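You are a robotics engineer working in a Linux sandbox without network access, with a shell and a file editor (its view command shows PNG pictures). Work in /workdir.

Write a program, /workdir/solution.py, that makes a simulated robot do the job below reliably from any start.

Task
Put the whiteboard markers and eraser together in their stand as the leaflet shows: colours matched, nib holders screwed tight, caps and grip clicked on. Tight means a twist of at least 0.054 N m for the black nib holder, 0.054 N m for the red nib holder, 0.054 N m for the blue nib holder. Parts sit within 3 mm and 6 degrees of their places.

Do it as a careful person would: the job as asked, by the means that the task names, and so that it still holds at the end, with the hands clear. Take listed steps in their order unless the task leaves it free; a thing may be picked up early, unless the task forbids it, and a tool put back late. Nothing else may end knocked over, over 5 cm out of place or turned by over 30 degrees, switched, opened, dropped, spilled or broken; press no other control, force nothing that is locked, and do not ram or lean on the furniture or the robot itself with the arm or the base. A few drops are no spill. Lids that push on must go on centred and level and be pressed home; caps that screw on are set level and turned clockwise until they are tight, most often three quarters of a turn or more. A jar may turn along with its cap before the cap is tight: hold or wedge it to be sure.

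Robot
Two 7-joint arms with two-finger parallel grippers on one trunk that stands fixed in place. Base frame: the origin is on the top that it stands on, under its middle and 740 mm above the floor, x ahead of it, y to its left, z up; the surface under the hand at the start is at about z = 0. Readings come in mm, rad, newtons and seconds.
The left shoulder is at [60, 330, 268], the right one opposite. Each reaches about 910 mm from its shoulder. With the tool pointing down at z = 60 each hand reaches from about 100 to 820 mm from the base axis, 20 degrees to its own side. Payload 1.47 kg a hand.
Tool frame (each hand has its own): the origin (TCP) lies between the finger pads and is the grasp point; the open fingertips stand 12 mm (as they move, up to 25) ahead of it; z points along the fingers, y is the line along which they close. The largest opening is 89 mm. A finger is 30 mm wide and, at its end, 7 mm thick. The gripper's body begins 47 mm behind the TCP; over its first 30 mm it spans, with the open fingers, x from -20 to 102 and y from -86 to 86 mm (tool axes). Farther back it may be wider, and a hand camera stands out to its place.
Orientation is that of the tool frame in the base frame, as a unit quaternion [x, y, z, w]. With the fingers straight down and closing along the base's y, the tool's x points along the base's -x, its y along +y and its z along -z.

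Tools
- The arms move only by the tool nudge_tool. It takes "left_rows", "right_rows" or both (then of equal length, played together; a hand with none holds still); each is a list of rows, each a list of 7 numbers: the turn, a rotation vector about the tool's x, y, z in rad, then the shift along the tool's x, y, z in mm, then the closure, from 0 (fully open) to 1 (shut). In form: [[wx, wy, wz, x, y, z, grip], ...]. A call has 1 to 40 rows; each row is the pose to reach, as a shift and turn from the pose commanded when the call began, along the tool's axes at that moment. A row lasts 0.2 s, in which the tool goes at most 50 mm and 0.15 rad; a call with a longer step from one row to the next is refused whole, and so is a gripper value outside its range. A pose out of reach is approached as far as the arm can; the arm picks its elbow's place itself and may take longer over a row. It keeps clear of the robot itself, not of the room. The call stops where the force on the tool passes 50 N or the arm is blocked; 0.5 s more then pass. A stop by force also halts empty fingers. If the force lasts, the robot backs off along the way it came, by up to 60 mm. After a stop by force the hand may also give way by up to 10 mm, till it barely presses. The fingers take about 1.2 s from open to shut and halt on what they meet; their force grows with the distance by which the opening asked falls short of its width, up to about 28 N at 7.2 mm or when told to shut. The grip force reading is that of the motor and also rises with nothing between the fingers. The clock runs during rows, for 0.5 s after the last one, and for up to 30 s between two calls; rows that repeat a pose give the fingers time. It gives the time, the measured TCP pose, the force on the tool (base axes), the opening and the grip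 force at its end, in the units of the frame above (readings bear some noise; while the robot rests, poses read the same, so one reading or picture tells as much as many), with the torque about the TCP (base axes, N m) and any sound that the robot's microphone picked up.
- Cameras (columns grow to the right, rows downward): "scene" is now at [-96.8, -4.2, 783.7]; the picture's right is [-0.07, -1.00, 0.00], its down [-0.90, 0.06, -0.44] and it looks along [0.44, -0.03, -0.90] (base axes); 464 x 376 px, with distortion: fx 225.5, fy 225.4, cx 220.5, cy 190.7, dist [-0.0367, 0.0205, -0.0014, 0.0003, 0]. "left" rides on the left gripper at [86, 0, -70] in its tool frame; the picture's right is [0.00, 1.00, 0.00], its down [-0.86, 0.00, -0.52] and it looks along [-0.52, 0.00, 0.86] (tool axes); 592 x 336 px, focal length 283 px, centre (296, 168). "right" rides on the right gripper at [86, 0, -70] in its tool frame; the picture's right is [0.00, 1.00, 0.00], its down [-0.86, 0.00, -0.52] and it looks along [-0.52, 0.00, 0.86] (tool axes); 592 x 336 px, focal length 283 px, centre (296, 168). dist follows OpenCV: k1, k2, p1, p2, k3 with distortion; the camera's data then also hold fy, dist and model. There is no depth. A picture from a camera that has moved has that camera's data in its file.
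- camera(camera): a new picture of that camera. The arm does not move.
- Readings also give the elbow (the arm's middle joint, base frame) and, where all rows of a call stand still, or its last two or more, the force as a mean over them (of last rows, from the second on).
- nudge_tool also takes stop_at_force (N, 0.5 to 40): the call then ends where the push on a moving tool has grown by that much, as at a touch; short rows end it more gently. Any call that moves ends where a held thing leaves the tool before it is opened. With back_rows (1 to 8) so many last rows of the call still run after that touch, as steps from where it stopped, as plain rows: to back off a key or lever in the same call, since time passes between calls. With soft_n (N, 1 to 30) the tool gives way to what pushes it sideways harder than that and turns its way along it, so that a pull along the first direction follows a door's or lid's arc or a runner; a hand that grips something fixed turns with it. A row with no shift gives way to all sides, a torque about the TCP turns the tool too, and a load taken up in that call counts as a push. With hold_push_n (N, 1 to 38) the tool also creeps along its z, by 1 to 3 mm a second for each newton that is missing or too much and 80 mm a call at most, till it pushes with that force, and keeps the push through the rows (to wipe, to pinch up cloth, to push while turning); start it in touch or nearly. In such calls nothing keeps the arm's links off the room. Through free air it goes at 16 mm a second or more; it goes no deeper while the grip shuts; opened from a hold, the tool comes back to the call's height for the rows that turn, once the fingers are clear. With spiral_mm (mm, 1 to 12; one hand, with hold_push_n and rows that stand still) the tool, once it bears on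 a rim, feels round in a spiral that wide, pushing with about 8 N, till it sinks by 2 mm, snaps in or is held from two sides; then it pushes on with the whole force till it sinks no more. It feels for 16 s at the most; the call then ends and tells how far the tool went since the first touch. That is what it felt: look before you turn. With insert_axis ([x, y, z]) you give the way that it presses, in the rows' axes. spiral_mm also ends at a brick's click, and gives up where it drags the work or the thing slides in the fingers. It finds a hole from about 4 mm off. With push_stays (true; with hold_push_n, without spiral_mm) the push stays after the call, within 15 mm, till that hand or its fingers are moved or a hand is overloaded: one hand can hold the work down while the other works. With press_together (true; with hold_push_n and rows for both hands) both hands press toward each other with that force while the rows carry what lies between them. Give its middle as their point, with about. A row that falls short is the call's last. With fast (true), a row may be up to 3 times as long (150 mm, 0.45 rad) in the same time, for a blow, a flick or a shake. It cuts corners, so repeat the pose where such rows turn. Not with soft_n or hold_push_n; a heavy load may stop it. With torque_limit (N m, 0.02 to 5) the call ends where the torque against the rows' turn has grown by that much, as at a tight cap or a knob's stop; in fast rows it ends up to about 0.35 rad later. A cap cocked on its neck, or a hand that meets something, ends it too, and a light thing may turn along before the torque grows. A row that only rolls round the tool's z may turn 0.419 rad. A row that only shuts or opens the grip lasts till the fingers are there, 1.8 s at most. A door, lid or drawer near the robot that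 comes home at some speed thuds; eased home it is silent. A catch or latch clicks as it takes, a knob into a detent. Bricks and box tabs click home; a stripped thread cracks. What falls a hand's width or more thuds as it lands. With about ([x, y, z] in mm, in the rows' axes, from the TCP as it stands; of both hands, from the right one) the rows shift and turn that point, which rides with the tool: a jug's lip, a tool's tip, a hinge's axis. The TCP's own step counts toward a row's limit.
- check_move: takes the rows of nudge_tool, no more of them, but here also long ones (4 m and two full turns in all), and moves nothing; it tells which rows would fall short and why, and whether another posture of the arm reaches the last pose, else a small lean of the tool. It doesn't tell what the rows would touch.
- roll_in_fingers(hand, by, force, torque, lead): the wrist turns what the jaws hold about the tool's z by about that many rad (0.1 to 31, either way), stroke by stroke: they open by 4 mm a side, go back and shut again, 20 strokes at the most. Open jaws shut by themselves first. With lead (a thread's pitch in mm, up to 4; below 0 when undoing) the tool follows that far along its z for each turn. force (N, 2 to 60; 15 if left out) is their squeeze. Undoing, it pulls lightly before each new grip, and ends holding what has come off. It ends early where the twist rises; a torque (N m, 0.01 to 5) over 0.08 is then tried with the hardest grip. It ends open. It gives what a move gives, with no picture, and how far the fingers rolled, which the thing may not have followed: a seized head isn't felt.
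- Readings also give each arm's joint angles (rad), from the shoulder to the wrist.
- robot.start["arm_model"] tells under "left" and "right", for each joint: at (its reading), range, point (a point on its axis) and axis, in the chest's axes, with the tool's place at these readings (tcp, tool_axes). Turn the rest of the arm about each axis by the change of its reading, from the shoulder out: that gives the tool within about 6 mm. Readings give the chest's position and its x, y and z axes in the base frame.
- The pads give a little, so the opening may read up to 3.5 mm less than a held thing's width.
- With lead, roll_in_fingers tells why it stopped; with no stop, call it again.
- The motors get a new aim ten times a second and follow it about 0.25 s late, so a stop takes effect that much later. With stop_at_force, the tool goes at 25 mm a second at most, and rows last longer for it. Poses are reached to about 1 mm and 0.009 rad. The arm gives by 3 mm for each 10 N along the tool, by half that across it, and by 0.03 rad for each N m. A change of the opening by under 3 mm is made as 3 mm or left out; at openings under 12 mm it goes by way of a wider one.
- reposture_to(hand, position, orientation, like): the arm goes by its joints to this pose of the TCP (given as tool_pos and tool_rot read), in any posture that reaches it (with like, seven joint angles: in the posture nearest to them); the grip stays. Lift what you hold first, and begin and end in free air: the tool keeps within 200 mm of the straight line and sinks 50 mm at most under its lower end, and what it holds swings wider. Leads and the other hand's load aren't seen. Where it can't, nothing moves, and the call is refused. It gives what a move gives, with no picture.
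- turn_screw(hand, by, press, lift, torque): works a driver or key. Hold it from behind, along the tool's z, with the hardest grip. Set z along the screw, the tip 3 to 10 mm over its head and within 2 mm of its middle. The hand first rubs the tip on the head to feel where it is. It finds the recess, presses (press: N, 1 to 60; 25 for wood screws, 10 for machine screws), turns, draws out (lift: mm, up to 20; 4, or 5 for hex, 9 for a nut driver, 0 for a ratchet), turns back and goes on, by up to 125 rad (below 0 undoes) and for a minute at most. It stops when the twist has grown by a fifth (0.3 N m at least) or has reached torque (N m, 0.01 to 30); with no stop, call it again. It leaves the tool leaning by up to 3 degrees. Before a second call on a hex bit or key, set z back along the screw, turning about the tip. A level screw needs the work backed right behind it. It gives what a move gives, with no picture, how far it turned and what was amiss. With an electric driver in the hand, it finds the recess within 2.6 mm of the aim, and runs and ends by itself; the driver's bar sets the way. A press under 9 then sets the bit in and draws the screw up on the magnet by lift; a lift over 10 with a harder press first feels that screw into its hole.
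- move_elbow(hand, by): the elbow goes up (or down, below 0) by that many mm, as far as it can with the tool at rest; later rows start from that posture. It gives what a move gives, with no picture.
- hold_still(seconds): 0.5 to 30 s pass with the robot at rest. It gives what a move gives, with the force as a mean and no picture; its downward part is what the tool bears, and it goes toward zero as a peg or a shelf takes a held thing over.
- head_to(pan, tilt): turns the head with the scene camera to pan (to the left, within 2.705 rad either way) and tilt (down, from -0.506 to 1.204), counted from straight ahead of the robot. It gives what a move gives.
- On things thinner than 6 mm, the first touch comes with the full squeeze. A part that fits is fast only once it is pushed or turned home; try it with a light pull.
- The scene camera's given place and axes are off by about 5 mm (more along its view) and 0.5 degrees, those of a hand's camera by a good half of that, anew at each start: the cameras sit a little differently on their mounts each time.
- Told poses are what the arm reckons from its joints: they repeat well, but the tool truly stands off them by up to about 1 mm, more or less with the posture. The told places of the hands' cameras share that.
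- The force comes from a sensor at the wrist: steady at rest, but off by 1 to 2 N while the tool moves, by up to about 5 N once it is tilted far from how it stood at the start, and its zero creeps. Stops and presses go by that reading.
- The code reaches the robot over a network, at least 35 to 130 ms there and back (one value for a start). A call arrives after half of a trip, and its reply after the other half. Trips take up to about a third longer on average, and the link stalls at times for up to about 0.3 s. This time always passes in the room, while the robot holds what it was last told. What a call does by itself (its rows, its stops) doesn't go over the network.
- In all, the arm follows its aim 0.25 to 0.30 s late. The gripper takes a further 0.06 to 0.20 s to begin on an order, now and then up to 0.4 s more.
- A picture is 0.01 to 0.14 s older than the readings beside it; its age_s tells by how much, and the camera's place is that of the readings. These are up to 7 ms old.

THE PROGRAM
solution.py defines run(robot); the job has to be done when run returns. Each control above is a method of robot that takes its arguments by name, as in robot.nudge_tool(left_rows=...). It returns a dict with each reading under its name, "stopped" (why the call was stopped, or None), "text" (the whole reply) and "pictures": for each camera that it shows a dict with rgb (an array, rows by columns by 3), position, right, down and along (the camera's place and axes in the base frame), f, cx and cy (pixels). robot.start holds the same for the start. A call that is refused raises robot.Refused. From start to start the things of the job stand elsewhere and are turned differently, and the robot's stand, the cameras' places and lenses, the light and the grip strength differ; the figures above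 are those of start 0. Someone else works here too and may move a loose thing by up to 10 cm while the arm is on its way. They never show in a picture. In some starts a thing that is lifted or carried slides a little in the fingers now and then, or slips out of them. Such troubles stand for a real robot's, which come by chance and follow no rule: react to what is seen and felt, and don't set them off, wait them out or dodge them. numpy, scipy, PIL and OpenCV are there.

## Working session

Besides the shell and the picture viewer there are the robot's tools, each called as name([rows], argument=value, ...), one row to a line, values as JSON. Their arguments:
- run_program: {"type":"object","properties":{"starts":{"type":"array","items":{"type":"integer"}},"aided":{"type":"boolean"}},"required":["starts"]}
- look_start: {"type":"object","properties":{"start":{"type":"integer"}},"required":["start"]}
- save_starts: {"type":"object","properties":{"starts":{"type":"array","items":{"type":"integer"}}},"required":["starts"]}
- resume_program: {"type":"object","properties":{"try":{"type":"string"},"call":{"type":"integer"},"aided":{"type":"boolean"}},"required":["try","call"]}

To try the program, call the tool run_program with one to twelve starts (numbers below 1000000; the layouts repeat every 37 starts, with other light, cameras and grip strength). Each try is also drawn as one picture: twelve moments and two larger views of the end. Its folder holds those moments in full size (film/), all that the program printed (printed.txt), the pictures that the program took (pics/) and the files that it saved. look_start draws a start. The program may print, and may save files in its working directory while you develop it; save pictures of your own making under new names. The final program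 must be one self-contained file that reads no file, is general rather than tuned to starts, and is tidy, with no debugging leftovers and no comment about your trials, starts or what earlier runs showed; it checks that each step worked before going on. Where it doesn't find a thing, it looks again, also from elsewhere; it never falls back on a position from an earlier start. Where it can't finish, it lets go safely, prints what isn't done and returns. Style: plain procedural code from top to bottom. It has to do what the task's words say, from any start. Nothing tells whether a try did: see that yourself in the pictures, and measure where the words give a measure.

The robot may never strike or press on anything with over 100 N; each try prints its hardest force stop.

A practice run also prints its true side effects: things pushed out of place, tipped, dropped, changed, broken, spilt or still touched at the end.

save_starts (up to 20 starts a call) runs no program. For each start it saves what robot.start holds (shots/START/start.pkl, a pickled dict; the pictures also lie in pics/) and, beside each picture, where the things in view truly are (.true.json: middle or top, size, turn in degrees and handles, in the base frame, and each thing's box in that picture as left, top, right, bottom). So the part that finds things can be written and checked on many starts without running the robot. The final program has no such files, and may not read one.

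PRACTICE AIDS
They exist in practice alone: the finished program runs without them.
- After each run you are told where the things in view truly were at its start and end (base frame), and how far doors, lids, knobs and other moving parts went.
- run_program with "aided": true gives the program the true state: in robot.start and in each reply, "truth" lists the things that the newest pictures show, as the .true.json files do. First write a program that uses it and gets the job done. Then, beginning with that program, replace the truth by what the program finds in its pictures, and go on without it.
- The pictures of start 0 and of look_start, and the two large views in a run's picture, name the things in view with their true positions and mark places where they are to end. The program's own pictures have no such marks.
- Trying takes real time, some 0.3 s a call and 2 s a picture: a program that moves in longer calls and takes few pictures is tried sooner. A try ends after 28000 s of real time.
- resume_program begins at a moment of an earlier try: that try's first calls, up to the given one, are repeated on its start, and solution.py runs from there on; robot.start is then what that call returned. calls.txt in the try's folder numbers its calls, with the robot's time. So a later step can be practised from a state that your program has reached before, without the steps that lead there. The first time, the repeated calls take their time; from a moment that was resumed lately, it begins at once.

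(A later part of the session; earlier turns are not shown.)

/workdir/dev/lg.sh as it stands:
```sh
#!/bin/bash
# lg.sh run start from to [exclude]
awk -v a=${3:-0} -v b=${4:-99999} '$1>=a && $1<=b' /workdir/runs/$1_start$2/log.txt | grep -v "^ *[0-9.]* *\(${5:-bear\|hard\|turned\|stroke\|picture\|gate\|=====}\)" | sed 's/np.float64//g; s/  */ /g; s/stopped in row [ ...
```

```bash
cd /workdir; cat src/40_vision.py
```

```text
# ----------------------------------------------------------------------------------------- vision
# A shape is a list of (colour, pieces); a piece is a set of points whose convex hull is solid.

def ramp(values, zero, one):
    return np.clip((values - zero) / (one - zero), 0, 1)


def colour_maps(camera, rgb):
    """The picture balanced on the table's wood, and how much each pixel is of each colour."""
    smooth = cv2.GaussianBlur(rgb.astype(np.float32), (0, 0), 0.7) + 1
    red, green, blue = smooth.transpose(2, 0, 1)
    wooden = (red > 1.13 * green) & (red < 1.6 * green) & (blue > 0.48 * green) & (blue < 0.78 * green) & (green > 35)
    if wooden.mean() > 0.08 or camera not in balance:
        balance[camera] = WOOD / np.median(smooth[wooden], 0) if wooden.any() else np.full(3, 1 / 85)
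    gains = balance[camera].astype(np.float32)
    level = smooth.mean(2) * gains[1]
    red, green, blue = np.log(smooth * gains + 0.06).transpose(2, 0, 1)
    warmth = red - blue
    maps = {"red": ramp(red - green, 0.45, 0.65), "blue": ramp(warmth, -0.1, -0.3) * ramp(blue - green, 0, 0.1),
            "green": ramp(np.minimum(green - red, green - blue), 0.08, 0.22)}
    dull = (1 - maps["red"]) * (1 - maps["blue"]) * (1 - maps["green"])
    plain = dull * ramp(warmth, 0.43, 0.29)
    wood = dull * ramp(warmth, 0.33, 0.47) * ramp(level, 0.3, 0.45)
    shaded = dull * (ramp(level, 0.55, 0.42) + ramp(level, 0.3, 0.2)) / 2
    maps.update(plain=plain, black=np.maximum(plain * ramp(level, 1.0, 0.75), shaded),
                light=plain * ramp(level, 0.95, 1.25), dark=ramp(level, 0.7, 0.45), wood=wood, any=1 - wood)
    return cv2.GaussianBlur(rgb * gains, (0, 0), 0.5), maps


def project(view, points):
    local = carry(view["to_camera"], points)
    return local[..., :2] / np.maximum(local[..., 2:], 1) * view["focal"] + view["centre"]


def on_level(view, pixels, height):
    """Where the rays through pixels meet a level."""
    rays = (np.asarray(pixels, float) - view["centre"]) / view["focal"]
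    rays = np.concatenate([rays, np.ones(rays.shape[:-1] + (1,))], -1) @ view["pose"][:3, :3].T
    eye = view["pose"][:3, 3]
    return eye + rays * ((height - eye[2]) / np.minimum(rays[..., 2], -0.02))[..., None]


def sample(image, pixels):
    pixels = np.clip(pixels, -50, 5000).astype(np.float32)
    return cv2.remap(image, pixels[..., 0], pixels[..., 1], cv2.INTER_LINEAR)


def covered(view, pieces, grow=0):
    """The pixels that convex pieces cover."""
    mask = np.zeros(view["rgb"].shape[:2], np.uint8)
    for piece in pieces:
        piece = piece[carry(view["to_camera"], piece)[:, 2] > 8]
        if len(piece) > 2:
            corners = np.clip(project(view, piece), -4000, 4000) * 8
            cv2.fillConvexPoly(mask, cv2.convexHull(corners.round().astype(np.int32)), 1, shift=3)
    if grow:
        mask = cv2.dilate(mask, cv2.getStructuringElement(cv2.MORPH_ELLIPSE, (2 * grow + 1,) * 2))
    return mask.astype(np.float32)


def box(x, y, z):
    return np.array(list(itertools.product(x, y, z)), float)


def rings(profile, x=0.0, y=0.0):
    angles = np.linspace(0, 2 * np.pi, 24, endpoint=False)
    return np.array([(x + r * np.cos(a), y + r * np.sin(a), z) for z, r in profile for a in angles])


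BALL = rings([(-1, 0), (-0.7, 0.74), (0, 1.03), (0.7, 0.74), (1, 0)])[::2]


def finger_pads(width):
    tips, half = fingertips(width) - 0.5, width / 2 + 0.7
    rim = [(end * x, tips - back) for end in (1, -1) for x, back in ((15.4, 42), (15.4, 3.2), (14.5, 1), (12.3, 0))]
    return [np.array([(x, side * y, z) for x, z in rim for y in (half, half + 6.2)]) for side in (1, -1)]


def robot_pieces(camera):
    pieces = [carry(frame(row[:3], row[3:12].reshape(3, 3)),
                    (box(*zip(-row[12:15], row[12:15]))[:, None] + BALL * row[15]).reshape(-1, 3))
              for row in np.vstack([MAST[2:4], FEET[1::2]])]
    pieces += [rings([(0, 49), (47, 49)], -2)] + [rings([(0, 65), (11, 65)], x, y) for x, y, _ in SHOULDER.values()]
    pieces += [spot + BALL * 28 for spot in np.linspace(*POLE, 25)]
    for hand in HANDS:
        width = width_of(hand)
        balls = hand_balls(width)
        if hand == camera:
            balls = balls[balls[:, 4] > 0][len(PALM_BALLS):]
            pieces += [carry(tool_of(hand), pad) for pad in finger_pads(width)]
            shank = np.vstack([box((-16, 16), (width / 2, width / 2 + thick), [fingertips(width) - back])
                               for thick, back in ((7, 9), (13, 70))])
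            pieces += [carry(tool_of(hand), shank * (1, side, 1)) for side in (1, -1)]
        centres, radii, _ = arm_balls(hand, joints_of(hand)[None], balls)
        pieces += [centre + BALL * (radius + (2 if hand == camera else 6)) for centre, radius in zip(centres[0], radii)]
    return pieces


def prepare(camera, picture):
    rgb, focal = picture["rgb"], np.array([picture["f"], picture.get("fy", picture["f"])])
    centre = np.array([picture["cx"], picture["cy"]]) - 0.5
    within = np.ones(rgb.shape[:2], np.float32)
    if "dist" in picture:
        lens = np.array([[focal[0], 0, centre[0]], [0, focal[1], centre[1]], [0, 0, 1]])
        rgb, within = (cv2.undistort(image, lens, np.array(picture["dist"], float)) for image in (rgb, within))
    axes = Rotation.from_matrix(np.column_stack([picture[key] for key in ("right", "down", "along")])).as_matrix()
    pose = frame(picture["position"], axes) @ mounting.get(camera, np.eye(4))
    view = {"camera": camera, "pose": pose, "to_camera": inverse(pose), "focal": focal, "centre": centre}
    view["rgb"], view["maps"] = colour_maps(camera, rgb)
    view["seen"] = (within > 0.99) * (1 - covered(view, robot_pieces(camera), 2))
    return view


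def take_picture(robot, camera):
    reply = robot.camera(camera=camera)
    picture = reply["pictures"][camera]
    TRUTH[0] = reply.get("truth")  # dbg
    keep_picture(camera, picture)  # dbg
    if camera not in mounting and opening.get(camera) == FULLY_OPEN:
        calibrate(prepare(camera, picture))
    return prepare(camera, picture)


def shape_of(name):
    """How a thing looks, its largest patch of colour first."""
    kind, colour = kind_of(name), colour_of(name)
    if kind == "leaflet":
        return [("plain", [np.array([(x, y, z) for x, z in ((0, 2), LEAFLET_TOP) for y in (-210, 210)], float)])]
    if kind == "stand":
        (length, width, top), (a, b) = BLOCK[kind], np.array(LABEL_SIZE) / 2
        labels = [(hue, [box((x - a, x + a), (LABEL_ROW - b, LABEL_ROW + b), [top])]) for hue, (x, _) in SOCKETS.items()]
        return [("light", [box((-length / 2, length / 2), (-width / 2, width / 2), [top])])] + labels
    if kind == "rack":
        return [(hue, [piece + (x, y, RACK_FLOOR) for piece in pieces]) for part, (x, y) in slots.items()
                for hue, pieces in [racked_shape_of(part)]]
    if kind == "barrel":
        return [(colour, [rings([(0, 10.5), (BAND[0], 10.5)])]), ("any", body_of(name, np.eye(4)))]
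    if kind == "cartridge":
        return [(colour, [rings([(0, 6), (WHITE_END[0][0], 6)])]), ("light", [rings(WHITE_END)])]
    if kind == "grip":
        length, width, top = BLOCK[kind]
        return [(colour, [np.vstack([box((cut - length / 2, length / 2 - cut), (cut - width / 2, width / 2 - cut), heights)
                                     for cut, heights in ((0.3, (2, top - 2)), (2, (0.5, top)))])])]
    return [(colour, body_of(name, np.eye(4)))]


def racked_shape_of(name):
    """What shows well of a part in the rack, or of its empty slot."""
    if name not in racked:
        return "dark", [rings([(BLOCK["rack"][2] - RACK_FLOOR, thickness_of(name) / 2 + 0.6)])]
    if kind_of(name) == "cartridge":
        return shape_of(name)[1]
    return "any", [np.maximum(piece, (-99, -99, BAND[0])) for piece in body_of(name, np.eye(4))]


def body_of(name, pose=None):
    """Convex pieces, in the base frame, of all that a thing hides."""
    kind, pose = kind_of(name), things[name] if pose is None else pose
    if kind in BLOCK:
        length, width, height = BLOCK[kind]
        pieces = [box((-length / 2, length / 2), (-width / 2, width / 2), (0, height))]
    elif kind == "leaflet":
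        pieces = [np.vstack([shape_of(name)[0][1][0], box([LEAFLET_FOOT], (-210, 210), [0])])]
    else:
        pieces = [rings(piece) for piece in PROFILE[kind]]
    return [carry(pose, piece) for piece in pieces]


def outline(view, pieces, pose, spacing=2.0):
    """Points along the silhouette of a union of pieces, and their outward directions in the picture."""
    hulls = []
    for piece in pieces:
        pixels = np.clip(project(view, carry(pose, piece)), -3000, 3000)
        order = cv2.convexHull(pixels.astype(np.float32), returnPoints=False)[:, 0]
        edges = np.roll(pixels[order], -1, 0) - pixels[order]
        lengths = np.linalg.norm(edges, axis=1) + 1e-9
        hulls.append((piece[order], pixels[order], lengths, edges[:, ::-1] * (1, -1) / lengths[:, None]))
    points, normals = [], []
    for i, (corners, _, lengths, outward) in enumerate(hulls):
        ends = np.cumsum(lengths)
        count = int(np.clip(ends[-1] / spacing, 12, 240))
        along = (np.arange(count) + 0.5) * ends[-1] / count
        edge = np.searchsorted(ends, along)
        share = (1 - (ends[edge] - along) / lengths[edge])[:, None]
        spots = corners[edge] * (1 - share) + np.roll(corners, -1, 0)[edge] * share
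        pixels, keep = project(view, carry(pose, spots)) + outward[edge], np.ones(count, bool)
        for _, rim, _, faces in hulls[:i] + hulls[i + 1:]:
            keep &= (pixels @ faces.T - (rim * faces).sum(1)).max(1) > 0
        points.append(spots[keep])
        normals.append(outward[edge][keep])
    return np.vstack(points), np.vstack(normals)


def edges_of(view, seen, shape, pose, span):
    """For outline points that are in sight: where they are, their normals, and how far off their edge lies."""
    steps = np.arange(-span - 3, span + 3.1, 0.5)
    middle, found = np.arange(6, len(steps) - 6), [np.zeros((1, 7))]
    for colour, pieces in shape:
        points, normals = outline(view, pieces, pose)
        if not len(points):
            continue
        points = carry(pose, points)
        lines = project(view, points)[:, None] + normals[:, None] * steps[:, None]
        sight, member, rgb = sample(seen, lines), sample(view["maps"][colour], lines), sample(view["rgb"], lines)
        change = np.linalg.norm(rgb[:, 2:] - rgb[:, :-2], axis=2)
        leaving = sum(member[:, middle - k] - member[:, middle + k] for k in (3, 4, 5)) / 3
        merit = ramp(leaving, 0.25, 0.7) * change[:, middle - 1] * (sight[:, middle - 3] * sight[:, middle + 3] > 0.9)
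        best = np.argmax(merit / (1 + (steps[middle] / (span + 1)) ** 2), 1)
        around = middle[best][:, None] + np.arange(-2, 3)
        weights = np.take_along_axis(change, around - 1, 1) ** 3 + 1e-12
        offsets = np.where(merit.max(1) > 0.015, (steps[around] * weights).sum(1) / weights.sum(1), np.nan)
        in_sight = (sight[:, len(steps) // 2] > 0.9) & (carry(view["to_camera"], points)[:, 2] > 20)
        found.append(np.c_[points, normals, offsets, in_sight])
    found = np.vstack(found)
    return found[found[:, 6] > 0, :6], found[:, 6].mean()


def fit(view, shape, pose, pivot, leeway, seen=None, spans=(8, 5, 3, 2, 2)):
    """Move a pose about a pivot, by about the leeway (3 shifts, 3 turns), till the shape lies on the picture.

    Gives the pose, the share of the outline in sight that found its edge, and the share that is in sight.
    """
    seen, leeway = view["seen"] if seen is None else seen, np.array(leeway, float) + 1e-6
    change, moved, support, sight = np.zeros(6), pose, 0.0, 0.0
    for span in spans:
        edges, sight = edges_of(view, seen, shape, moved, span)
        hits = edges[np.isfinite(edges[:, 5])]
        if len(hits) < 6:
            return moved, 0.0, sight
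        points, normals, offsets = hits[:, :3], hits[:, 3:5], hits[:, 5]
        motions = list(pivot[:3, :3].T) + [np.cross(axis, points - pivot[:3, 3]) for axis in pivot[:3, :3].T]
        pixels = project(view, points)
        slopes = np.column_stack([((project(view, points + 1e-3 * motion) - pixels) * normals).sum(1) * 1e3
                                  for motion in motions])
        step = np.zeros(6)
        for scale in (0.8, 0.4, 0.25):
            weights = 0.3 / (1 + ((offsets - slopes @ step) / max(scale * span, 0.6)) ** 2) ** 2
            step = np.linalg.solve((slopes.T * weights) @ slopes + np.diag(leeway ** -2),
                                   (slopes.T * weights) @ offsets - change / leeway ** 2)
        change += step
        moved = pivot @ frame(change[:3], Rotation.from_rotvec(change[3:]).as_matrix()) @ inverse(pivot) @ pose
        support = (abs(offsets - slopes @ step) < 1.3).sum() / len(edges)
    return moved, support, sight


def fit_on_table(view, shape, pose, middle, seen=None, spans=(8, 5, 3, 2, 2)):
    return fit(view, shape, pose, frame(middle), (10, 10, 0, 0, 0, 0.3), seen, spans)


def calibrate(view):
    """Correct a hand camera's place by where it sees its own open fingers."""
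    hand = view["camera"]
    tool, shape = tool_of(hand), [("black", finger_pads(width_of(hand)))]
    tips = covered(view, [carry(tool, np.maximum(pad, (-99, -99, 1))) for pad in shape[0][1]], 14)
    tips *= 1 - covered(view, [carry(tool, box((14, 16), (side * 49, side * 60), (-30, -5))) for side in (1, -1)], 10)
    seeming, support, _ = fit(view, shape, tool, view["pose"], (3, 3, 3, 0.004, 0.004, 0.005), tips, (12, 8, 4, 2, 2))
    note("calibrate", hand, "%.2f" % support, (inverse(tool) @ seeming)[:3, 3])  # dbg
    if support > 0.5:
        mounting[hand] = view["to_camera"] @ tool @ inverse(seeming) @ view["pose"]


def over_table(points, inset=0.0):
    pose, half = room["table"]
    return (abs(carry(inverse(pose), points)[..., :2]) < half - inset).all(-1)


def search(views, template, step, headings, inset=0.0):
    """The place and heading on the table where a template's points (colour, x, y, z, weight) match best."""
    pad = int(max(np.hypot(x, y) for _, x, y, _, _ in template) / step) + 2
    pose, half = room["table"]
    corners = carry(pose, box((-half[0], half[0]), (-half[1], half[1]), [0]))
    xs, ys = (np.arange(corners[:, i].min() - pad * step, corners[:, i].max() + pad * step, step) for i in (0, 1))
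    grid = np.stack(np.meshgrid(xs, ys, [0.0], indexing="ij"), -1)[:, :, 0]
    evidence = {}
    for height in {z for _, _, _, z, _ in template}:
        pixels = [project(view, grid + height * UP) for view in views]
        sights = [sample(view["seen"], spots) / np.linalg.norm(grid - view["pose"][:3, 3], axis=2) ** 2 * 1e6
                  for view, spots in zip(views, pixels)]
        for colour in {hue for hue, _, _, z, _ in template if z == height}:
            total = sum((2 * sample(view["maps"][colour], spots) - 1) * sight for view, spots, sight in zip(views, pixels, sights))
            evidence[colour, height] = (total / (sum(sights) + 0.05)).astype(np.float32)
    inner = grid[pad:-pad, pad:-pad]
    allowed, best = over_table(inner, inset), (-np.inf, None)
    for heading in headings:
        score = np.zeros(inner.shape[:2], np.float32)
        for colour, x, y, z, weight in template:
            i, j = np.round(rotation_z(heading)[:2, :2] @ (x, y) / step).astype(int) + pad
            score += weight * evidence[colour, z][i:i + score.shape[0], j:j + score.shape[1]]
        score[~allowed] = -np.inf
        if score.max() > best[0]:
            best = score.max(), frame(inner.reshape(-1, 3)[score.argmax()]) @ spin(heading)
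    return best[0] / sum(abs(point[4]) for point in template), best[1]


def find_table(views):
    xs = np.arange(-1300, 1301, 8.0)
    grid = np.stack(np.meshgrid(xs + 300, xs, [0.0], indexing="ij"), -1)[:, :, 0]
    wood, hidden = np.zeros(grid.shape[:2], bool), np.hypot(grid[..., 0], grid[..., 1]) < 1000
    for view in views:
        pixels = project(view, grid)
        sight = sample(view["seen"], pixels) > 0.5
        wood |= sight & (sample(view["maps"]["wood"] * (1 - view["maps"]["dark"]), pixels) > 0.7)
        hidden &= ~sight
    wood = cv2.morphologyEx(wood.astype(np.uint8), cv2.MORPH_OPEN, np.ones((5, 5), np.uint8))
    _, labels = cv2.connectedComponents(cv2.dilate(wood | hidden, np.ones((5, 5), np.uint8)))
    top = (wood > 0) & (labels == np.bincount(labels[wood > 0]).argmax())
    centre, size, angle = cv2.minAreaRect(grid[top][:, :2].astype(np.float32))
    room["table"] = shift(*centre) @ spin(np.radians(angle)), np.array(size) / 2


def find_leaflet(views):
    """Find the leaflet; the wall is behind it, and furniture may stand at the table's ends."""
    slope, edge = LEAFLET_TOP[0] / LEAFLET_TOP[1], LEAFLET_WIDTH / 2
    across = np.linspace(20 - edge, edge - 20, 9)
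    template = [("light", z * slope, y, z, 1) for z in (14, 90, 170, 250) for y in across]
    template += [("wood", -16, y, 0, 1.5) for y in across]
    template += [("wood", z * slope, y, z, 2.5) for z in (14, 50, 90) for y in (-edge - 16, edge + 16)]
    score, pose = search(views, template, 10, np.radians(np.arange(0, 360, 4)), 120)
    note("leaflet", "%.2f" % score)  # dbg
    if score < 0.3:
        return
    for view in views:
        better, support, sight = fit_on_table(view, shape_of("leaflet"), pose, pose[:3, 3], spans=(5, 3, 2))
        if support * sight > 0.25 and distance(better, pose) < 30:
            pose = better
    things["leaflet"] = pose
    table, half = room["table"]
    sides = [(table @ spin(k * np.pi / 2), half[k % 2]) for k in range(4)]
    back = int(np.argmax([side[:3, 0] @ pose[:3, 0] for side, _ in sides]))
    room["walls"] = [solid(sides[back][0] @ shift(sides[back][1] + 1020), (1000, 3000, 3000))]
    room["walls"] += [solid(side @ shift(out + 1150), (1000, 3000, 300)) for side, out in sides[1 - back % 2::2]]
```

```bash
cd /workdir; cat src/45_recognition.py
```

```text
# ------------------------------------------------------------------------------------ recognition

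def lose_track(name, keep_in_rack=False):
    trust.pop(name, None)
    if name in things:
        last_seen[name] = things.pop(name)[:3, 3]
    if name in seated:
        seated.remove(name)
    if name in racked and not keep_in_rack:
        racked.remove(name)


def range_of(view, points):
    return np.linalg.norm(points - view["pose"][:3, 3], axis=-1)


def beside(view, names):
    """The pixels that show neither these things, nor the robot, nor what it holds."""
    pieces = [piece for name in names if name in things for piece in body_of(name)]
    pieces += [piece for hand, (name, grasp) in held.items() for piece in body_of(name, tool_of(hand) @ grasp)]
    return view["seen"] * (1 - covered(view, pieces, 3))


def well_seen(view, cells):
    """Whether a small part on each of these spots of the table would have been found."""
    seen = beside(view, ["stand", "rack", "leaflet"] + seated + racked)
    around = [sample(seen, project(view, cells + offset)[None])[0] > 0.9 for offset in box((-12, 12), (-12, 12), [0])]
    return np.all(around, 0) & (range_of(view, cells) < FAR)


def place_holder(name, pose):
    """Note where the stand or the rack is, and with it all that stands in it."""
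    things[name] = pose
    for part in seated if name == "stand" else []:
        things[part] = seat_of(part) if part in done else waiting_pose_of(part)
    for part in racked if name == "rack" else []:
        things[part] = slot_of(part)


def template_of(name):
    """Points by which the stand or the rack is told from all else: colour, x, y, z, weight."""
    top = BLOCK[name][2]
    if name == "stand":
        template = [(hue, x + dx, LABEL_ROW, top, 2) for hue, (x, _) in SOCKETS.items() for dx in (-8, 0, 8)]
        template += [("light", x, y, top, 0.7) for x in (-143, -91, -33, 25, 143) for y in (-30, 0, 30)]
        return template + [("wood", x, y, top, 0.4) for x in (-120, -40, 40, 120) for y in (-75, 75)]
    template = []
    for part, (x, y) in slots.items():
        if part not in racked:
            template += [("dark", x, y, top, 1)] + [("wood", x + dx, y, top, 0.25) for dx in (-20, 20)]
        elif kind_of(part) == "barrel":
            template += [("any", x, y, z, 0.6) for z in (55, 75, 90)] + [("wood", x + dx, y, 90, 0.5) for dx in (-26, 26)]
        else:
            template += [("light", x, y, 90, 2)] + [("wood", x + dx, y, 90, 0.5) for dx in (-20, 20)]
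    return template


def match_holder(view, name, pose):
    """Fit the stand or the rack to a picture: its pose, how well its edges and its colours agree, the share in sight."""
    seen = beside(view, seated + (racked if name == "stand" else []))
    pose, support, sight = fit(view, shape_of(name), pose, pose, (10, 10, 0, 0, 0, 0.1), seen, (12, 8, 5, 3, 2, 2))
    template = template_of(name)
    pixels = project(view, carry(pose, [point[1:4] for point in template]))[None]
    weights = sample(seen, pixels)[0] * [point[4] for point in template]
    evidence = [sample(view["maps"][point[0]], pixels)[0, i] for i, point in enumerate(template)]
    return pose, support, (weights @ evidence + 1) / (weights.sum() + 1), sight


def steepness(view, point):
    return (view["pose"][2, 3] - point[2]) / range_of(view, point)


def follow_holder(view, name):
    """Bring the place of the stand or the rack up to date, or give it up where the picture tells against it."""
    believed, top = things[name], carry(things[name], (0, 0, BLOCK[name][2]))
    pose, support, agreement, sight = match_holder(view, name, believed)
    change = (inverse(believed) @ pose)[:2, 3]  # dbg
    if sight > 0.05: note("   follow", name, change, "%.1f" % np.degrees(turn_between(believed, pose)[2]), "sup %.2f agr %.2f sight %.2f r %.0f steep %.2f" % (support, agreement, sight, range_of(view, top), steepness(view, top)))  # dbg
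    if sight < 0.2 or range_of(view, top) > FAR or steepness(view, top) < 0.3:
        return
    if support > 0.55 and agreement > 0.7:
        if range_of(view, top) < NEAR or distance(pose, believed) > 8:
            place_holder(name, pose)
    elif sight > 0.3 and (support < 0.3 or agreement < 0.6):
        note("lost", name)  # dbg
        for part in [name] + (racked if name == "rack" else []):
            lose_track(part, keep_in_rack=True)


def find_holders(views):
    """Search the pictures for the stand and the rack, as far as they are missing."""
    for name in missing_holders():
        masked = [dict(view, seen=beside(view, ["leaflet", "stand"])) for view in views]
        score, rough = search(masked, template_of(name), 4, np.radians(np.arange(0, 360, 3)))
        matches = [match_holder(view, name, rough) for view in masked if score > 0.35]
        matches = [match for match in matches if match[1] > 0.55 and match[2] > 0.75 and match[3] > 0.45]
        note("search", name, "%.2f" % score, rough[:2, 3], [np.round(match[1:], 2) for match in matches])  # dbg
        if matches:
            place_holder(name, max(matches, key=lambda match: match[1] * match[3])[0])


def missing_holders():
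    return [name for name in ("stand", "rack") if name not in things and (name == "stand" or racked)]


def sort_rack(view):
    """Tell which part stands in which slot: of a row, the red one looks reddest and the blue one bluest."""
    for part in racked:
        shaft = rings([(z, thickness_of(part) / 2 - 1) for z in ((68, 84) if kind_of(part) == "barrel" else (45, 80))])
        top = [carry(things[part], rings(WHITE_END))] if kind_of(part) == "cartridge" else []
        mine = covered(view, [carry(things[part], shaft)]) * (1 - covered(view, top, 2))
        mine *= beside(view, [other for other in racked if other != part])
        tints[slots[part]] = tints.get(slots[part], 1.0) + (view["rgb"] * mine[..., None]).sum((0, 1))
    for kind in RACK_ROWS:
        parts = [part for part in racked if kind_of(part) == kind]
        places = [slots[part] for part in parts]
        likeness = [[np.log(tints[place]) @ TINT[colour_of(part)] for place in places] for part in parts]
        if parts:
            slots.update((parts[i], places[j]) for i, j in zip(*linear_sum_assignment(likeness, maximize=True)))
    place_holder("rack", things["rack"])


def free_sight(view):
    """The pixels in which a loose part may show: the table, and the bare tops of the stand and the rack."""
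    pixels = np.stack(np.meshgrid(*map(np.arange, view["seen"].shape[::-1])), -1)
    seen = beside(view, ["stand", "rack"]) * over_table(on_level(view, pixels, 10), -10)
    for name in ("stand", "rack"):
        if name in things:
            marks = [carry(things[name], piece) for _, pieces in shape_of(name)[name == "stand":] for piece in pieces]
            marks += [carry(things[name], rings([(BLOCK[name][2], SOCKET_RADIUS)], *spot)) for spot in SOCKETS.values() if name == "stand"]
            seen = np.maximum(seen, covered(view, [body_of(name)[0][1::2]]) * (1 - covered(view, marks, 3)))
    return seen * beside(view, ["leaflet"] + seated + racked)


def patch_of(view, name, pose):
    return covered(view, [carry(pose, piece) for piece in shape_of(name)[0][1]])


def overlap(patch, blob, seen):
    """How well a patch and a blob agree; the blob's half-sure pixels may lie inside the patch or outside."""
    return (patch * np.minimum(2 * blob, 1)).sum() / ((patch * seen).sum() + ((1 - patch) * ramp(blob, 0.5, 1)).sum() + 1)


def level_under(view, pixel):
    """The height of what a loose part that shows at a pixel would lie on."""
    for name in ("stand", "rack"):
        if name in things:
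            spot = carry(inverse(things[name]), on_level(view, pixel, BLOCK[name][2] + 8))
            if (abs(spot[:2]) < np.array(BLOCK[name][:2]) / 2 - 2).all():
                return BLOCK[name][2]
    return 0.0


def centre_of(mask):
    moments = cv2.moments(mask)
    return np.array([moments["m10"], moments["m01"]]) / max(moments["m00"], 1e-6)


def explain(view, seen, blob, name):
    """The resting pose in which a part looks most like a blob, and how like: (score, pose)."""
    pixel = centre_of(blob)
    level = level_under(view, pixel)
    height = level + thickness_of(name) / (2 if kind_of(name) in PROFILE else 5)
    point = on_level(view, pixel, height)
    if not 0.3 < blob.sum() / (patch_of(view, name, shift(z=level) @ lying(name, point, 0)).sum() + 1) < 3:
        return 0, None
    guesses = []
    headings = ALL_ROUND[:12] if kind_of(name) in ("cap", "pad", "grip") else ALL_ROUND
    for pose in [lying(name, point, heading) for heading in headings] + [standing(point)]:
        pose = shift(z=level) @ pose
        for _ in range(2):
            pose = shift(*(point - on_level(view, centre_of(patch_of(view, name, pose) * seen), height))) @ pose
        guesses.append((overlap(patch_of(view, name, pose), blob, seen), pose))
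    found = [(0, None)]
    for likeness, pose in sorted(guesses, key=lambda guess: -guess[0])[:4]:
        if likeness > 0.5:
            pose, support, sight = fit_on_table(view, shape_of(name), pose, middle_of(name, pose), seen, (4, 3, 2, 2))
            found.append((overlap(patch_of(view, name, pose), blob, seen) * (0.5 + 0.5 * support) * (sight > 0.7), pose))
    return max(found, key=lambda guess: guess[0])


def sightings(view, seen, names):
    """Those loose parts, all of one colour, that a picture shows: name -> (pose, how well it is seen)."""
    kernel, colour = np.ones((3, 3), np.uint8), view["maps"][colour_of(names[0])] * seen
    colour = cv2.morphologyEx(cv2.morphologyEx(colour, cv2.MORPH_OPEN, kernel), cv2.MORPH_CLOSE, kernel) * seen
    count, labels, boxes, centres = cv2.connectedComponentsWithStats((colour > 0.35).astype(np.uint8))
    blobs = []
    for label in np.flatnonzero(boxes[1:, 4] > 40) + 1:
        point, blob = on_level(view, centres[label], 10), np.pad(labels == label, 3).astype(np.uint8)
        rim = cv2.dilate(blob, kernel, iterations=2) - blob
        whole = np.pad(seen, 3)[rim > 0].mean()
        worth = ramp(whole, 0.5, 0.9) * min(NEAR / range_of(view, point), 1) * ramp(steepness(view, point), 0.1, 0.45)
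        better_known = any(np.linalg.norm(middle_of(name) - point) < 30 and trust.get(name, 0) > worth
                           for name in names if name in things)
        if whole > 0.55 and range_of(view, point) < FAR + 40 and not better_known:
            blobs.append((colour * cv2.dilate(blob, kernel)[3:-3, 3:-3], worth))
    if not blobs:
        return {}
    options = [[explain(view, seen, blob, name) for blob, _ in blobs] for name in names]
    least = 0.7 if kind_of(names[0]) in BLOCK else 0.58
    merits = np.array([[max(score - least, 0) for score, _ in row] for row in options])
    SCORES[0] = {names[i]: (merits[i, j] + least, merits[:, j] + least, blobs[j][1]) for i, j in zip(*linear_sum_assignment(merits, maximize=True))}  # dbg
    pairs = zip(*linear_sum_assignment(merits, maximize=True))
    return {names[i]: (options[i][j][1], blobs[j][1]) for i, j in pairs if merits[i, j] > 0}


def end_for_end(name, pose):
    """The pose of a cap or a block that is turned round on its place."""
    return pose @ (spin(np.pi) if kind_of(name) in BLOCK else shift(z=length_of(name)) @ tip_over(np.pi) @ spin(np.pi))


def is_gone(view, seen, name, found):
    """Whether a picture shows the place of a loose part bare, or another part there."""
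    patch, middle = patch_of(view, name, things[name]), middle_of(name)
    if any(worth >= trust.get(name, 0) and np.linalg.norm(middle_of(other, pose) - middle) < 14
           for other, (pose, worth) in found.items() if other != name):
        return True
    around = covered(view, body_of(name), 6)
    in_sight = (around * seen).sum() > 0.92 * around.sum() and around[1:-1, 1:-1].sum() == around.sum() > 100
    return in_sight and range_of(view, middle) < FAR and (view["maps"][colour_of(name)] * around).sum() < 0.25 * patch.sum()


def note_parts(view, focus):
    """Bring the places of the loose parts up to date."""
    free, busy = free_sight(view), seated + racked + in_hands()
    for colour in ("plain", "green") + COLOURS[::-1]:
        names = [name for name in PARTS if colour_of(name) == colour and name not in busy]
        seen = free * beside(view, ["stand"]) if colour == "plain" else free
        found = sightings(view, seen, names) if names else {}
        for name in names:
            if name in things and is_gone(view, seen, name, found):
                note("gone", name, things[name][:3, 3])  # dbg
                lose_track(name)
            if name in found and found[name][1] >= trust.get(name, 0):
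                pose, trust[name] = found[name]
                note_part(view, name, pose)
            elif name == focus and name in things:
                pose, support, sight = fit_on_table(view, shape_of(name), things[name], middle_of(name), seen)
                note("   tracked", name, support, sight)  # dbg
                if support > 0.55 and sight > 0.4:
                    note_part(view, name, pose)
        free = free * (1 - covered(view, [piece for name in found for piece in body_of(name, found[name][0])], 2))


def note_part(view, name, pose):
    """Take a sighting for true; a cap's open end is the one that looks dark within."""
    axis = 0 if kind_of(name) in BLOCK else 2
    if name not in things or np.linalg.norm(middle_of(name, pose) - middle_of(name)) > 20:
        oriented.discard(name)
    elif kind_of(name) in ("cap", "pad", "grip") and pose[:3, axis] @ things[name][:3, axis] < 0:
        pose = end_for_end(name, pose)
    things[name] = pose
    away = range_of(view, middle_of(name))
    end_on = (middle_of(name) - view["pose"][:3, 3]) @ pose[:3, 2] / away
    if kind_of(name) == "cap" and abs(end_on) > 0.5 and away < NEAR and not is_upright(pose):
        facing, brightness = pose if end_on > 0 else end_for_end(name, pose), view["rgb"].sum(2)
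        bore, inner, outer = (covered(view, [carry(facing, rings([(0, radius)]))]) > 0 for radius in (5, 7.5, 9.5))
        if (outer > inner).sum() > 20 and bore.any() and view["seen"][outer].mean() > 0.9:
            shade = np.median(brightness[bore]) / np.median(brightness[outer > inner])
            SHADE[0] = shade, abs(end_on), facing; note("   shade", name, "%.2f %.2f" % (shade, end_on))  # dbg
            if not 0.5 < shade < 0.62:
                things[name] = facing if shade < 0.56 else end_for_end(name, facing)
                oriented.add(name)
    note("   noted", name, OFF(name), "r %.0f" % away, "oriented" * (name in oriented))  # dbg


def is_shown(view, name, pose):
    """Whether a picture shows the upper end of a part that stands at the pose; None if it can't tell."""
    kind, middle = kind_of(name), middle_of(name, pose)
    low = length_of(name) - (3 if kind == "cartridge" else 18)
    ends = [np.maximum(piece, (-99, -99, low)) * (0.8, 0.8, 1) for piece in body_of(name, np.eye(4)) if piece[:, 2].max() > low]
    patch = covered(view, [carry(pose, piece) for piece in ends])
    others = [other for other in seated + racked if other in things and other != name]
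    in_front = [other for other in others if range_of(view, middle_of(other)) < range_of(view, middle)
                and np.linalg.norm((middle_of(other) - middle)[:2]) > 20]
    alike = [other for other in others if colour_of(other) == colour_of(name) and kind != "cartridge"]
    seen = patch * beside(view, in_front + alike)
    if seen.sum() < max(0.4 * patch.sum(), 30) or range_of(view, middle) > NEAR or patch[1:-1, 1:-1].sum() < patch.sum():
        return None
    colour = view["maps"]["plain"] * (1 - view["maps"]["dark"]) if kind == "cartridge" else view["maps"][colour_of(name)]
    share = (seen * colour).sum() / seen.sum()
    note("   shown", name, "%.2f" % share)  # dbg
    return None if 0.35 < share < 0.65 else bool(share > 0.5)


def note_returns(view):
    """A part that went missing over its slot or its seat may have dropped in there."""
    for name in [name for name in PARTS if name in last_seen and name not in [*things, *racked, *in_hands()]]:
        homes = [(racked, slot_of(name))] if name in slots and "rack" in things else []
        if RESTS_ON[name] in done + ["stand"] and name != "pad":
            homes.append((seated, waiting_pose_of(name)))
        for company, pose in homes:
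            if np.linalg.norm((last_seen[name] - pose[:3, 3])[:2]) < 40 and name not in things and is_shown(view, name, pose):
                note("returned", name, pose[:3, 3])  # dbg
                company.append(name)
                things[name] = pose


def take_stock(views, focus=None):
    """Bring what is known of the things up to date with the last of these pictures."""
    for name in [name for name in ("stand", "rack") if name in things and (name == "stand" or racked)]:
        follow_holder(views[-1], name)
    find_holders(views)
    if racked and "rack" in things:
        sort_rack(views[-1])
    if not missing_holders():
        note_returns(views[-1])
        note_parts(views[-1], focus)
```

```bash
cd /workdir; grep -n "=====\|refused" runs/028_start1/log.txt | cut -c1-100 | head -40; W=150 dev/lg.sh 028 1 960 1130 'picture\|gate' | head -60
```

```text
49:  43.4 ===== black barrel
70:  86.6 ===== red barrel
96: 126.3 ===== blue barrel
226: 262.7 ===== black cartridge
240: 293.4 ===== red cartridge
254: 323.6 ===== blue cartridge
266: 355.2 ===== black nib holder
306: 477.4 refused reposture_to it found no way there; nothing moved
308: 477.4 refused reposture_to it found no way there; nothing moved
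310: 477.4 refused reposture_to it found no way there; nothing moved
312: 477.4 refused reposture_to it found no way there; nothing moved
460: 690.0 ===== red nib holder
571: 938.5 ===== blue nib holder
613:1053.2 refused nudge_tool row 1 steps farther than a row can; nothing moved
615:1053.2 refused nudge_tool row 1 steps farther than a row can; nothing moved
617:1053.2 refused nudge_tool row 1 steps farther than a row can; nothing moved
619:1053.2 refused nudge_tool row 1 steps farther than a row can; nothing moved
621:1053.2 refused nudge_tool row 1 steps farther than a row can; nothing moved
623:1053.2 refused nudge_tool row 1 steps farther than a row can; nothing moved
625:1053.2 refused nudge_tool row 1 steps farther than a row can; nothing moved
627:1053.2 refused nudge_tool row 1 steps farther than a row can; nothing moved
629:1053.2 refused nudge_tool row 1 steps farther than a row can; nothing moved
676:1115.5 ===== black cap
703:1193.6 ===== red cap
709:1211.0 refused reposture_to it found no way there; nothing moved
711:1212.3 refused reposture_to it found no way there; nothing moved
713:1212.3 refused reposture_to it found no way there; nothing moved
715:1213.5 refused reposture_to it found no way there; nothing moved
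735:1289.9 refused reposture_to it found no way there; nothing moved
737:1289.9 refused reposture_to it found no way there; nothing moved
739:1289.9 refused reposture_to it found no way there; nothing moved
741:1289.9 refused reposture_to it found no way there; nothing moved
753:1298.7 refused reposture_to it found no way there; nothing moved
755:1298.7 refused reposture_to it found no way there; nothing moved
757:1307.8 refused reposture_to it found no way there; nothing moved
759:1307.8 refused reposture_to it found no way there; nothing moved
771:1316.7 refused reposture_to it found no way there; nothing moved
773:1316.7 refused reposture_to it found no way there; nothing moved
775:1329.2 refused reposture_to it found no way there; nothing moved
777:1329.2 refused reposture_to it found no way there; nothing moved
 962.9 felt True 0.9 [0.9 0.5 0.2]
 967.8 down nib holder True [ 0.81 -1.13 -0.4 ] [-0.2 0. 1. ] 20.3
 968.9 tap -0.3 [ 198.3 -224.8] [0.8 0.7 4.8]
 970.5 tap -0.2 [ 199.2 -224.8] [-0.4 2.3 5.2]
 972.2 tap 0.2 [ 198.8 -223.5] [0.9 1.4 6.7]
 973.9 tap -0.2 [ 196.7 -224.2] [1.2 1.3 6.3]
 975.5 tap -0.1 [ 196.8 -225.7] [0.9 2.5 5.2]
 977.2 tap -0.2 [ 198. -226.1] [-0.9 3.5 5.2]
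 979.7 bear [0. 0. 0.] [-0.2 -0.9 2.5] [-0.3 0.6 0.3] []
 980.5 bear [0. 0. 0.] [-0.1 -0.3 -0.2] [0. 0.3 0.5] []
1004.0 follow stand [-3.62 1.18] 0.1 sup 0.96 agr 0.96 sight 0.63 r 234 steep 0.94
1004.0 noted blue cap ['[-0.6 -1.3 -0.5]'] r 322 
1004.0 shown blue nib holder 0.93
1011.2 stroke blue nib holder left 0.0 of 2.9 14.4 [ 0. -0.1 0. ] [ 1.68 0.49 -0.37 1.69 0.21 1. 2.54] [('barrel', 179.0, [8.0, 94.0], 0), ('holder', 
1013.7 turned [-0.36 -0.27 6.8 ] [-1.1 0.3 5.2] [0.03, 0.2, 0.02]
1014.5 bear [0. 0. 0.] [ 0. -0.1 1.9] [ 0.64 0.83 -0.6 ] []
1020.5 stroke blue nib holder left 2.9 of 2.9 14.4 [0. 0. 0.1] [ 1.61 0.48 -0.3 1.69 0.17 1. 2.57] [('barrel', 172.0, [8.0, 94.0], 0), ('holder', -142
1022.8 turned [-0.26 -0.27 5.5 ] [-0.9 1.4 6.1] [0.11, 0.22, 0.01]
1023.6 bear [0. 0. 0.] [-0.8 -0.9 2. ] [-0.26 0.23 -1.06] []
1024.5 bear [0. 0. 0.] [-0.7 -0.9 0.8] [-0.16 0.33 -0.96] []
1029.4 stroke blue nib holder left 5.8 of 2.9 14.4 [0.2 0.3 0.1] [ 1.57 0.48 -0.25 1.67 0.13 1.01 2.59] [('barrel', 161.0, [8.0, 94.0], 0), ('holder',
1031.8 turned [-0.16 -0.77 5. ] [-0.4 1.6 5.2] [0.15, 0.18, 0.01]
1032.6 bear [0. 0. 0.] [-0.8 0. 1.7] [-0.56 1.13 -1.02] []
1038.4 stroke blue nib holder left 8.7 of 2.9 14.4 [ 0.1 -0.2 0.1] [ 1.53 0.47 -0.2 1.68 0.11 1. 2.61] [('barrel', 150.0, [8.0, 94.0], 1), ('holder', 
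1040.7 turned [-0.06 -0.47 5.2 ] [-0.4 1.2 4.1] [0.1, 0.18, 0.01]
1041.6 bear [0. 0. 0.] [-0.5 -0.9 1.9] [-0.06 0.03 -0.08] []
1046.5 stroke blue nib holder left 11.6 of 2.9 14.4 [ 0.1 -0.2 0. ] [ 1.48 0.48 -0.13 1.68 0.07 1. 2.63] [('barrel', 143.0, [8.0, 94.0], 0), ('holder'
1048.9 turned [ 0.14 -0.27 3.1 ] [-0.4 0.8 5.7] [0.09, 0.16, 0.01]
1049.7 bear [0. 0. 0.] [-1.2 -0.5 2.4] [-0.76 1.03 -1.55] []
1050.6 bear [0. 0. 0.] [-1.6 1.3 1.5] [-0.46 0.13 -1.45] []
1051.4 bear [0. 0. 0.] [-2.2 0.8 -0.1] [-0.26 0.83 -1.45] []
1052.3 bear [0. 0. 0.] [ 0.1 2.5 -0.1] [ 1.04 -0.17 -1.25] []
1053.2 bear [0. 0. 0.] [ 3.8 1.4 -0.2] [ 1.64 0.43 -0.25] []
1053.2 refused  row 1 steps farther than a row can; nothing moved
1053.2 bear [0. 0. 0.] [ 3.8 1.4 -0.2] [ 1.64 0.43 -0.25] []
1053.2 refused  row 1 steps farther than a row can; nothing moved
1053.2 bear [0. 0. 0.] [ 3.8 1.4 -0.2] [ 1.64 0.43 -0.25] []
1053.2 refused  row 1 steps farther than a row can; nothing moved
1053.2 bear [0. 0. 0.] [ 3.8 1.4 -0.2] [ 1.64 0.43 -0.25] []
1053.2 refused  row 1 steps farther than a row can; nothing moved
1053.2 bear [0. 0. 0.] [ 3.8 1.4 -0.2] [ 1.64 0.43 -0.25] []
1053.2 refused  row 1 steps farther than a row can; nothing moved
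1053.2 bear [0. 0. 0.] [ 3.8 1.4 -0.2] [ 1.64 0.43 -0.25] []
1053.2 refused  row 1 steps farther than a row can; nothing moved
1053.2 bear [0. 0. 0.] [ 3.8 1.4 -0.2] [ 1.64 0.43 -0.25] []
1053.2 refused  row 1 steps farther than a row can; nothing moved
1053.2 bear [0. 0. 0.] [ 3.8 1.4 -0.2] [ 1.64 0.43 -0.25] []
1053.2 refused  row 1 steps farther than a row can; nothing moved
1053.2 bear [0. 0. 0.] [ 3.8 1.4 -0.2] [ 1.64 0.43 -0.25] []
1053.2 refused  row 1 steps farther than a row can; nothing moved
1053.2 bear [0. 0. 0.] [ 3.8 1.4 -0.2] [ 1.64 0.43 -0.25] []
1061.3 stroke blue nib holder left 14.5 of 2.9 14.4 [0.1 0. 0. ] [ 1.42 0.46 -0.06 1.69 0.04 0.98 2.65] [('barrel', 131.0, [8.0, 94.0], 0), ('holder',
1063.6 turned [-0.06 -0.67 3.1 ] [-0.4 3.3 7.1] [0.15, 0.12, 0.02]
1064.5 bear [0. 0. 0.] [0.2 0.1 0.8] [-0.16 0.83 -0.61] []
1071.5 stroke blue nib holder left 17.4 of 2.9 14.0 [ 0. -0.2 -0.1] [ 1.39 0.47 -0.02 1.68 0.02 0.99 2.66] [('barrel', 126.0, [8.0, 94.0], 0), ('holde
1073.9 turned [-0.26 -0.87 1.8 ] [-0.4 3.2 5.6] [0.14, 0.15, 0.05]
1074.7 bear [0. 0. 0.] [ 0.5 -0.7 1.1] [-0.46 0.93 -1.27] []
1081.3 stroke blue nib holder left 20.3 of 2.9 14.4 [-0.1 0.1 0. ] [ 1.37 0.47 -0. 1.68 -0. 0.99 2.68] [('barrel', 97.0, [8.0, 94.0], 0), ('holder', -
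1082.2 bear [ -0. -0. -30.] [-0.3 1. 6.8] [-0.16 -1.27 0.17] []
1083.0 bear [ -0. -0. -30.] [-1.2 0.7 11.6] [-0.26 -1.27 0.07] []
```

```bash
cd /workdir; W=190 dev/lg.sh 028 1 1190 1345 'picture\|gate\|bear' | head -70; grep -n "calibrate" runs/028_start1/log.txt; tail -3 runs/028_start1/log.txt | cut -c1-200
```

```text
1193.6 ===== red cap
1207.6 noted blue cap ['[-1.4 0.9 -0.5]'] r 147 
1207.6 shade red cap 0.35 0.75
1207.6 noted red cap ['[-1.1 -0.2 -0.5]'] r 200 oriented
1207.6 plan red cap None (0.2, (0.77), (0.84))
1211.0 refused reposture_to it found no way there; nothing moved
1211.0 off the way left None [ 0.67 0.31 1.14 2.28 -0.41 0.77 0.8 ] [1.05 0.39 0.56 2.06 0.04 0.92 0.95]
1212.3 refused reposture_to it found no way there; nothing moved
1212.3 off the way left None [ 0.67 0.31 1.14 2.28 -0.41 0.77 0.8 ] [ 0.85 0.35 0.86 2.17 -0.19 0.84 0.88]
1212.3 refused reposture_to it found no way there; nothing moved
1212.3 off the way left None [ 0.67 0.31 1.14 2.28 -0.41 0.77 0.8 ] [ 0.85 0.35 0.86 2.17 -0.19 0.84 0.88]
1213.5 refused reposture_to it found no way there; nothing moved
1213.5 off the way left None [ 0.67 0.31 1.14 2.28 -0.41 0.77 0.8 ] [ 0.78 0.32 0.98 2.23 -0.28 0.81 0.83]
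1213.5 not arrived left [ 0.67 0.31 1.14 2.28 -0.41 0.77 0.8 ] [ 0.78 0.32 0.98 2.23 -0.28 0.81 0.83]
1213.5 plan red cap None (0.75, (0.56), (0.56))
1216.8 noted red cap ['[-0.6 0.5 -0.5]'] r 184 oriented
1224.2 gripped red cap left 20.7 [-0.07 0.36 -0.1 ] [ 0.5 -0.4 -0.1]
1229.5 hold red cap [ 2.88 -0.6 -0.29] -5 w 20.7 reposture_to
1240.5 laid red cap [324.05 127.54 10.5 ]
1240.5 plan red cap left (0.0, (0.4), (0.65))
1246.0 shade red cap 0.97 -0.78
1246.0 noted red cap ['[-0.2 2. -0.5]'] r 165 oriented
1252.5 gripped red cap left 20.7 [-0.29 0.34 -0.61] [-0.1 -0.8 -0.2]
1263.7 follow stand [ 1.75 -1.84] -0.2 sup 0.99 agr 0.98 sight 0.32 r 264 steep 0.98
1269.7 down cap True [-0.11 -0.58 -2.11] [-0.2 0.1 1.1] 20.3
1274.6 no way right [-2.03 0.1 -0.07 1.55 0.01 1.35 -0.34] [ 0. -0.25 0. 1.55 0. 1.7 -0.34]
1274.6 no way right [-2.03 0.1 -0.07 1.55 0.01 1.35 -0.34] [ 0. 0.1 0. 1.55 0. 1.35 -0.34]
1274.6 no way right [-2.03 0.1 -0.07 1.55 0.01 1.35 -0.34] [-0.4 -0.25 0. 1.55 0. 1.7 -0.34]
1289.9 refused reposture_to it found no way there; nothing moved
1289.9 off the way left None [ 1.32 0.61 0.08 1.24 -0.05 1.29 0.87] [ 1.13 0.59 0.21 1.16 -0.12 1.4 0.81]
1289.9 refused reposture_to it found no way there; nothing moved
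1289.9 off the way left None [ 1.32 0.61 0.08 1.24 -0.05 1.29 0.87] [ 1.13 0.59 0.21 1.16 -0.12 1.4 0.81]
1289.9 refused reposture_to it found no way there; nothing moved
1289.9 off the way left None [ 1.32 0.61 0.08 1.24 -0.05 1.29 0.87] [ 1.13 0.59 0.21 1.16 -0.12 1.4 0.81]
1289.9 refused reposture_to it found no way there; nothing moved
1289.9 off the way left None [ 1.32 0.61 0.08 1.24 -0.05 1.29 0.87] [ 1.13 0.59 0.21 1.16 -0.12 1.4 0.81]
1289.9 not arrived left [ 1.32 0.61 0.08 1.24 -0.05 1.29 0.87] [ 1.13 0.59 0.21 1.16 -0.12 1.4 0.81]
1289.9 follow stand [-0.89 2.99] 0.2 sup 0.98 agr 1.00 sight 0.77 r 333 steep 0.87
1294.8 follow stand [-3.04 2.64] 0.0 sup 0.99 agr 1.00 sight 0.76 r 278 steep 0.86
1296.6 follow stand [-0.14 -0.23] 0.0 sup 0.99 agr 1.00 sight 0.74 r 280 steep 0.91
1298.7 no way right [-2.03 0.1 -0.07 1.55 0.01 1.35 -0.34] [ 0. -0.25 0. 1.55 0. 1.7 -0.34]
1298.7 no way right [-2.03 0.1 -0.07 1.55 0.01 1.35 -0.34] [ 0. 0.1 0. 1.55 0. 1.35 -0.34]
1298.7 no way right [-2.03 0.1 -0.07 1.55 0.01 1.35 -0.34] [-0.4 0.1 0. 1.55 0. 1.35 -0.34]
1298.7 refused reposture_to it found no way there; nothing moved
1298.7 off the way left None [ 1.06 0.68 0.5 1.21 -0.31 1.33 1.01] [ 1.28 0.42 -0.02 1.5 0.14 1.16 2.03]
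1298.7 refused reposture_to it found no way there; nothing moved
1298.7 off the way left None [ 1.06 0.68 0.5 1.21 -0.31 1.33 1.01] [ 1.28 0.42 -0.02 1.5 0.14 1.16 2.03]
1307.8 refused reposture_to it found no way there; nothing moved
1307.8 off the way left None [ 1.06 0.68 0.5 1.21 -0.31 1.33 1.01] [ 1.17 0.55 0.23 1.35 -0.08 1.24 1.52]
1307.8 refused reposture_to it found no way there; nothing moved
1307.8 off the way left None [ 1.06 0.68 0.5 1.21 -0.31 1.33 1.01] [ 1.17 0.55 0.23 1.35 -0.08 1.24 1.52]
1307.8 not arrived left [ 1.06 0.68 0.5 1.21 -0.31 1.33 1.01] [ 1.17 0.55 0.23 1.35 -0.08 1.24 1.52]
1307.8 follow stand [0.85 0.41] 0.0 sup 0.92 agr 1.00 sight 0.91 r 267 steep 0.92
1311.6 follow stand [-0.84 -0.47] -0.1 sup 1.00 agr 1.00 sight 0.70 r 274 steep 0.87
1313.4 follow stand [0.12 0.38] 0.1 sup 1.00 agr 1.00 sight 0.76 r 284 steep 0.89
1316.7 no way right [-2.03 0.1 -0.07 1.55 0.01 1.35 -0.34] [ 0. -0.25 0. 1.55 0. 1.7 -0.34]
1316.7 no way right [-2.03 0.1 -0.07 1.55 0.01 1.35 -0.34] [ 0. 0.1 0. 1.55 0. 1.35 -0.34]
1316.7 no way right [-2.03 0.1 -0.07 1.55 0.01 1.35 -0.34] [-0.4 -0.25 0. 1.55 0. 1.7 -0.34]
1316.7 refused reposture_to it found no way there; nothing moved
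1316.7 off the way left None [ 1.58 0.64 -0.32 1.2 0.2 1.33 1.01] [1.18 0.48 0.1 1.4 0.1 1.22 1.86]
1316.7 refused reposture_to it found no way there; nothing moved
1316.7 off the way left None [ 1.58 0.64 -0.32 1.2 0.2 1.33 1.01] [1.18 0.48 0.1 1.4 0.1 1.22 1.86]
1329.2 refused reposture_to it found no way there; nothing moved
1329.2 off the way left None [ 1.58 0.64 -0.32 1.2 0.2 1.33 1.01] [ 1.36 0.56 -0.09 1.3 0.14 1.27 1.44]
1329.2 refused reposture_to it found no way there; nothing moved
1329.2 off the way left None [ 1.58 0.64 -0.32 1.2 0.2 1.33 1.01] [ 1.36 0.56 -0.09 1.3 0.14 1.27 1.44]
1329.2 not arrived left [ 1.58 0.64 -0.32 1.2 0.2 1.33 1.01] [ 1.36 0.56 -0.09 1.3 0.14 1.27 1.44]
1331.1 no way right [-2.03 0.1 -0.07 1.55 0.01 1.35 -0.34] [ 0. -0.25 0. 1.55 0. 1.7 -0.34]
1331.1 no way right [-2.03 0.1 -0.07 1.55 0.01 1.35 -0.34] [ 0. 0.1 0. 1.55 0. 1.35 -0.34]
1331.1 no way right [-2.03 0.1 -0.07 1.55 0.01 1.35 -0.34] [-0.4 -0.25 0. 1.55 0. 1.7 -0.34]
1:   0.0 calibrate left 0.46 [-3.44 -1.38  4.43]
2:   0.0 calibrate right 0.55 [-2.88  0.54  6.81]
6:   4.4 calibrate left 0.95 [-3.12 -1.33  4.55]
1721.3    bear [0. 0. 0.] [0.4 0.3 0.5] [-0.6  2.  -0.8] ['snap']
1731.6 picture 93 scene
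1731.6 FINAL ('', 12)
```

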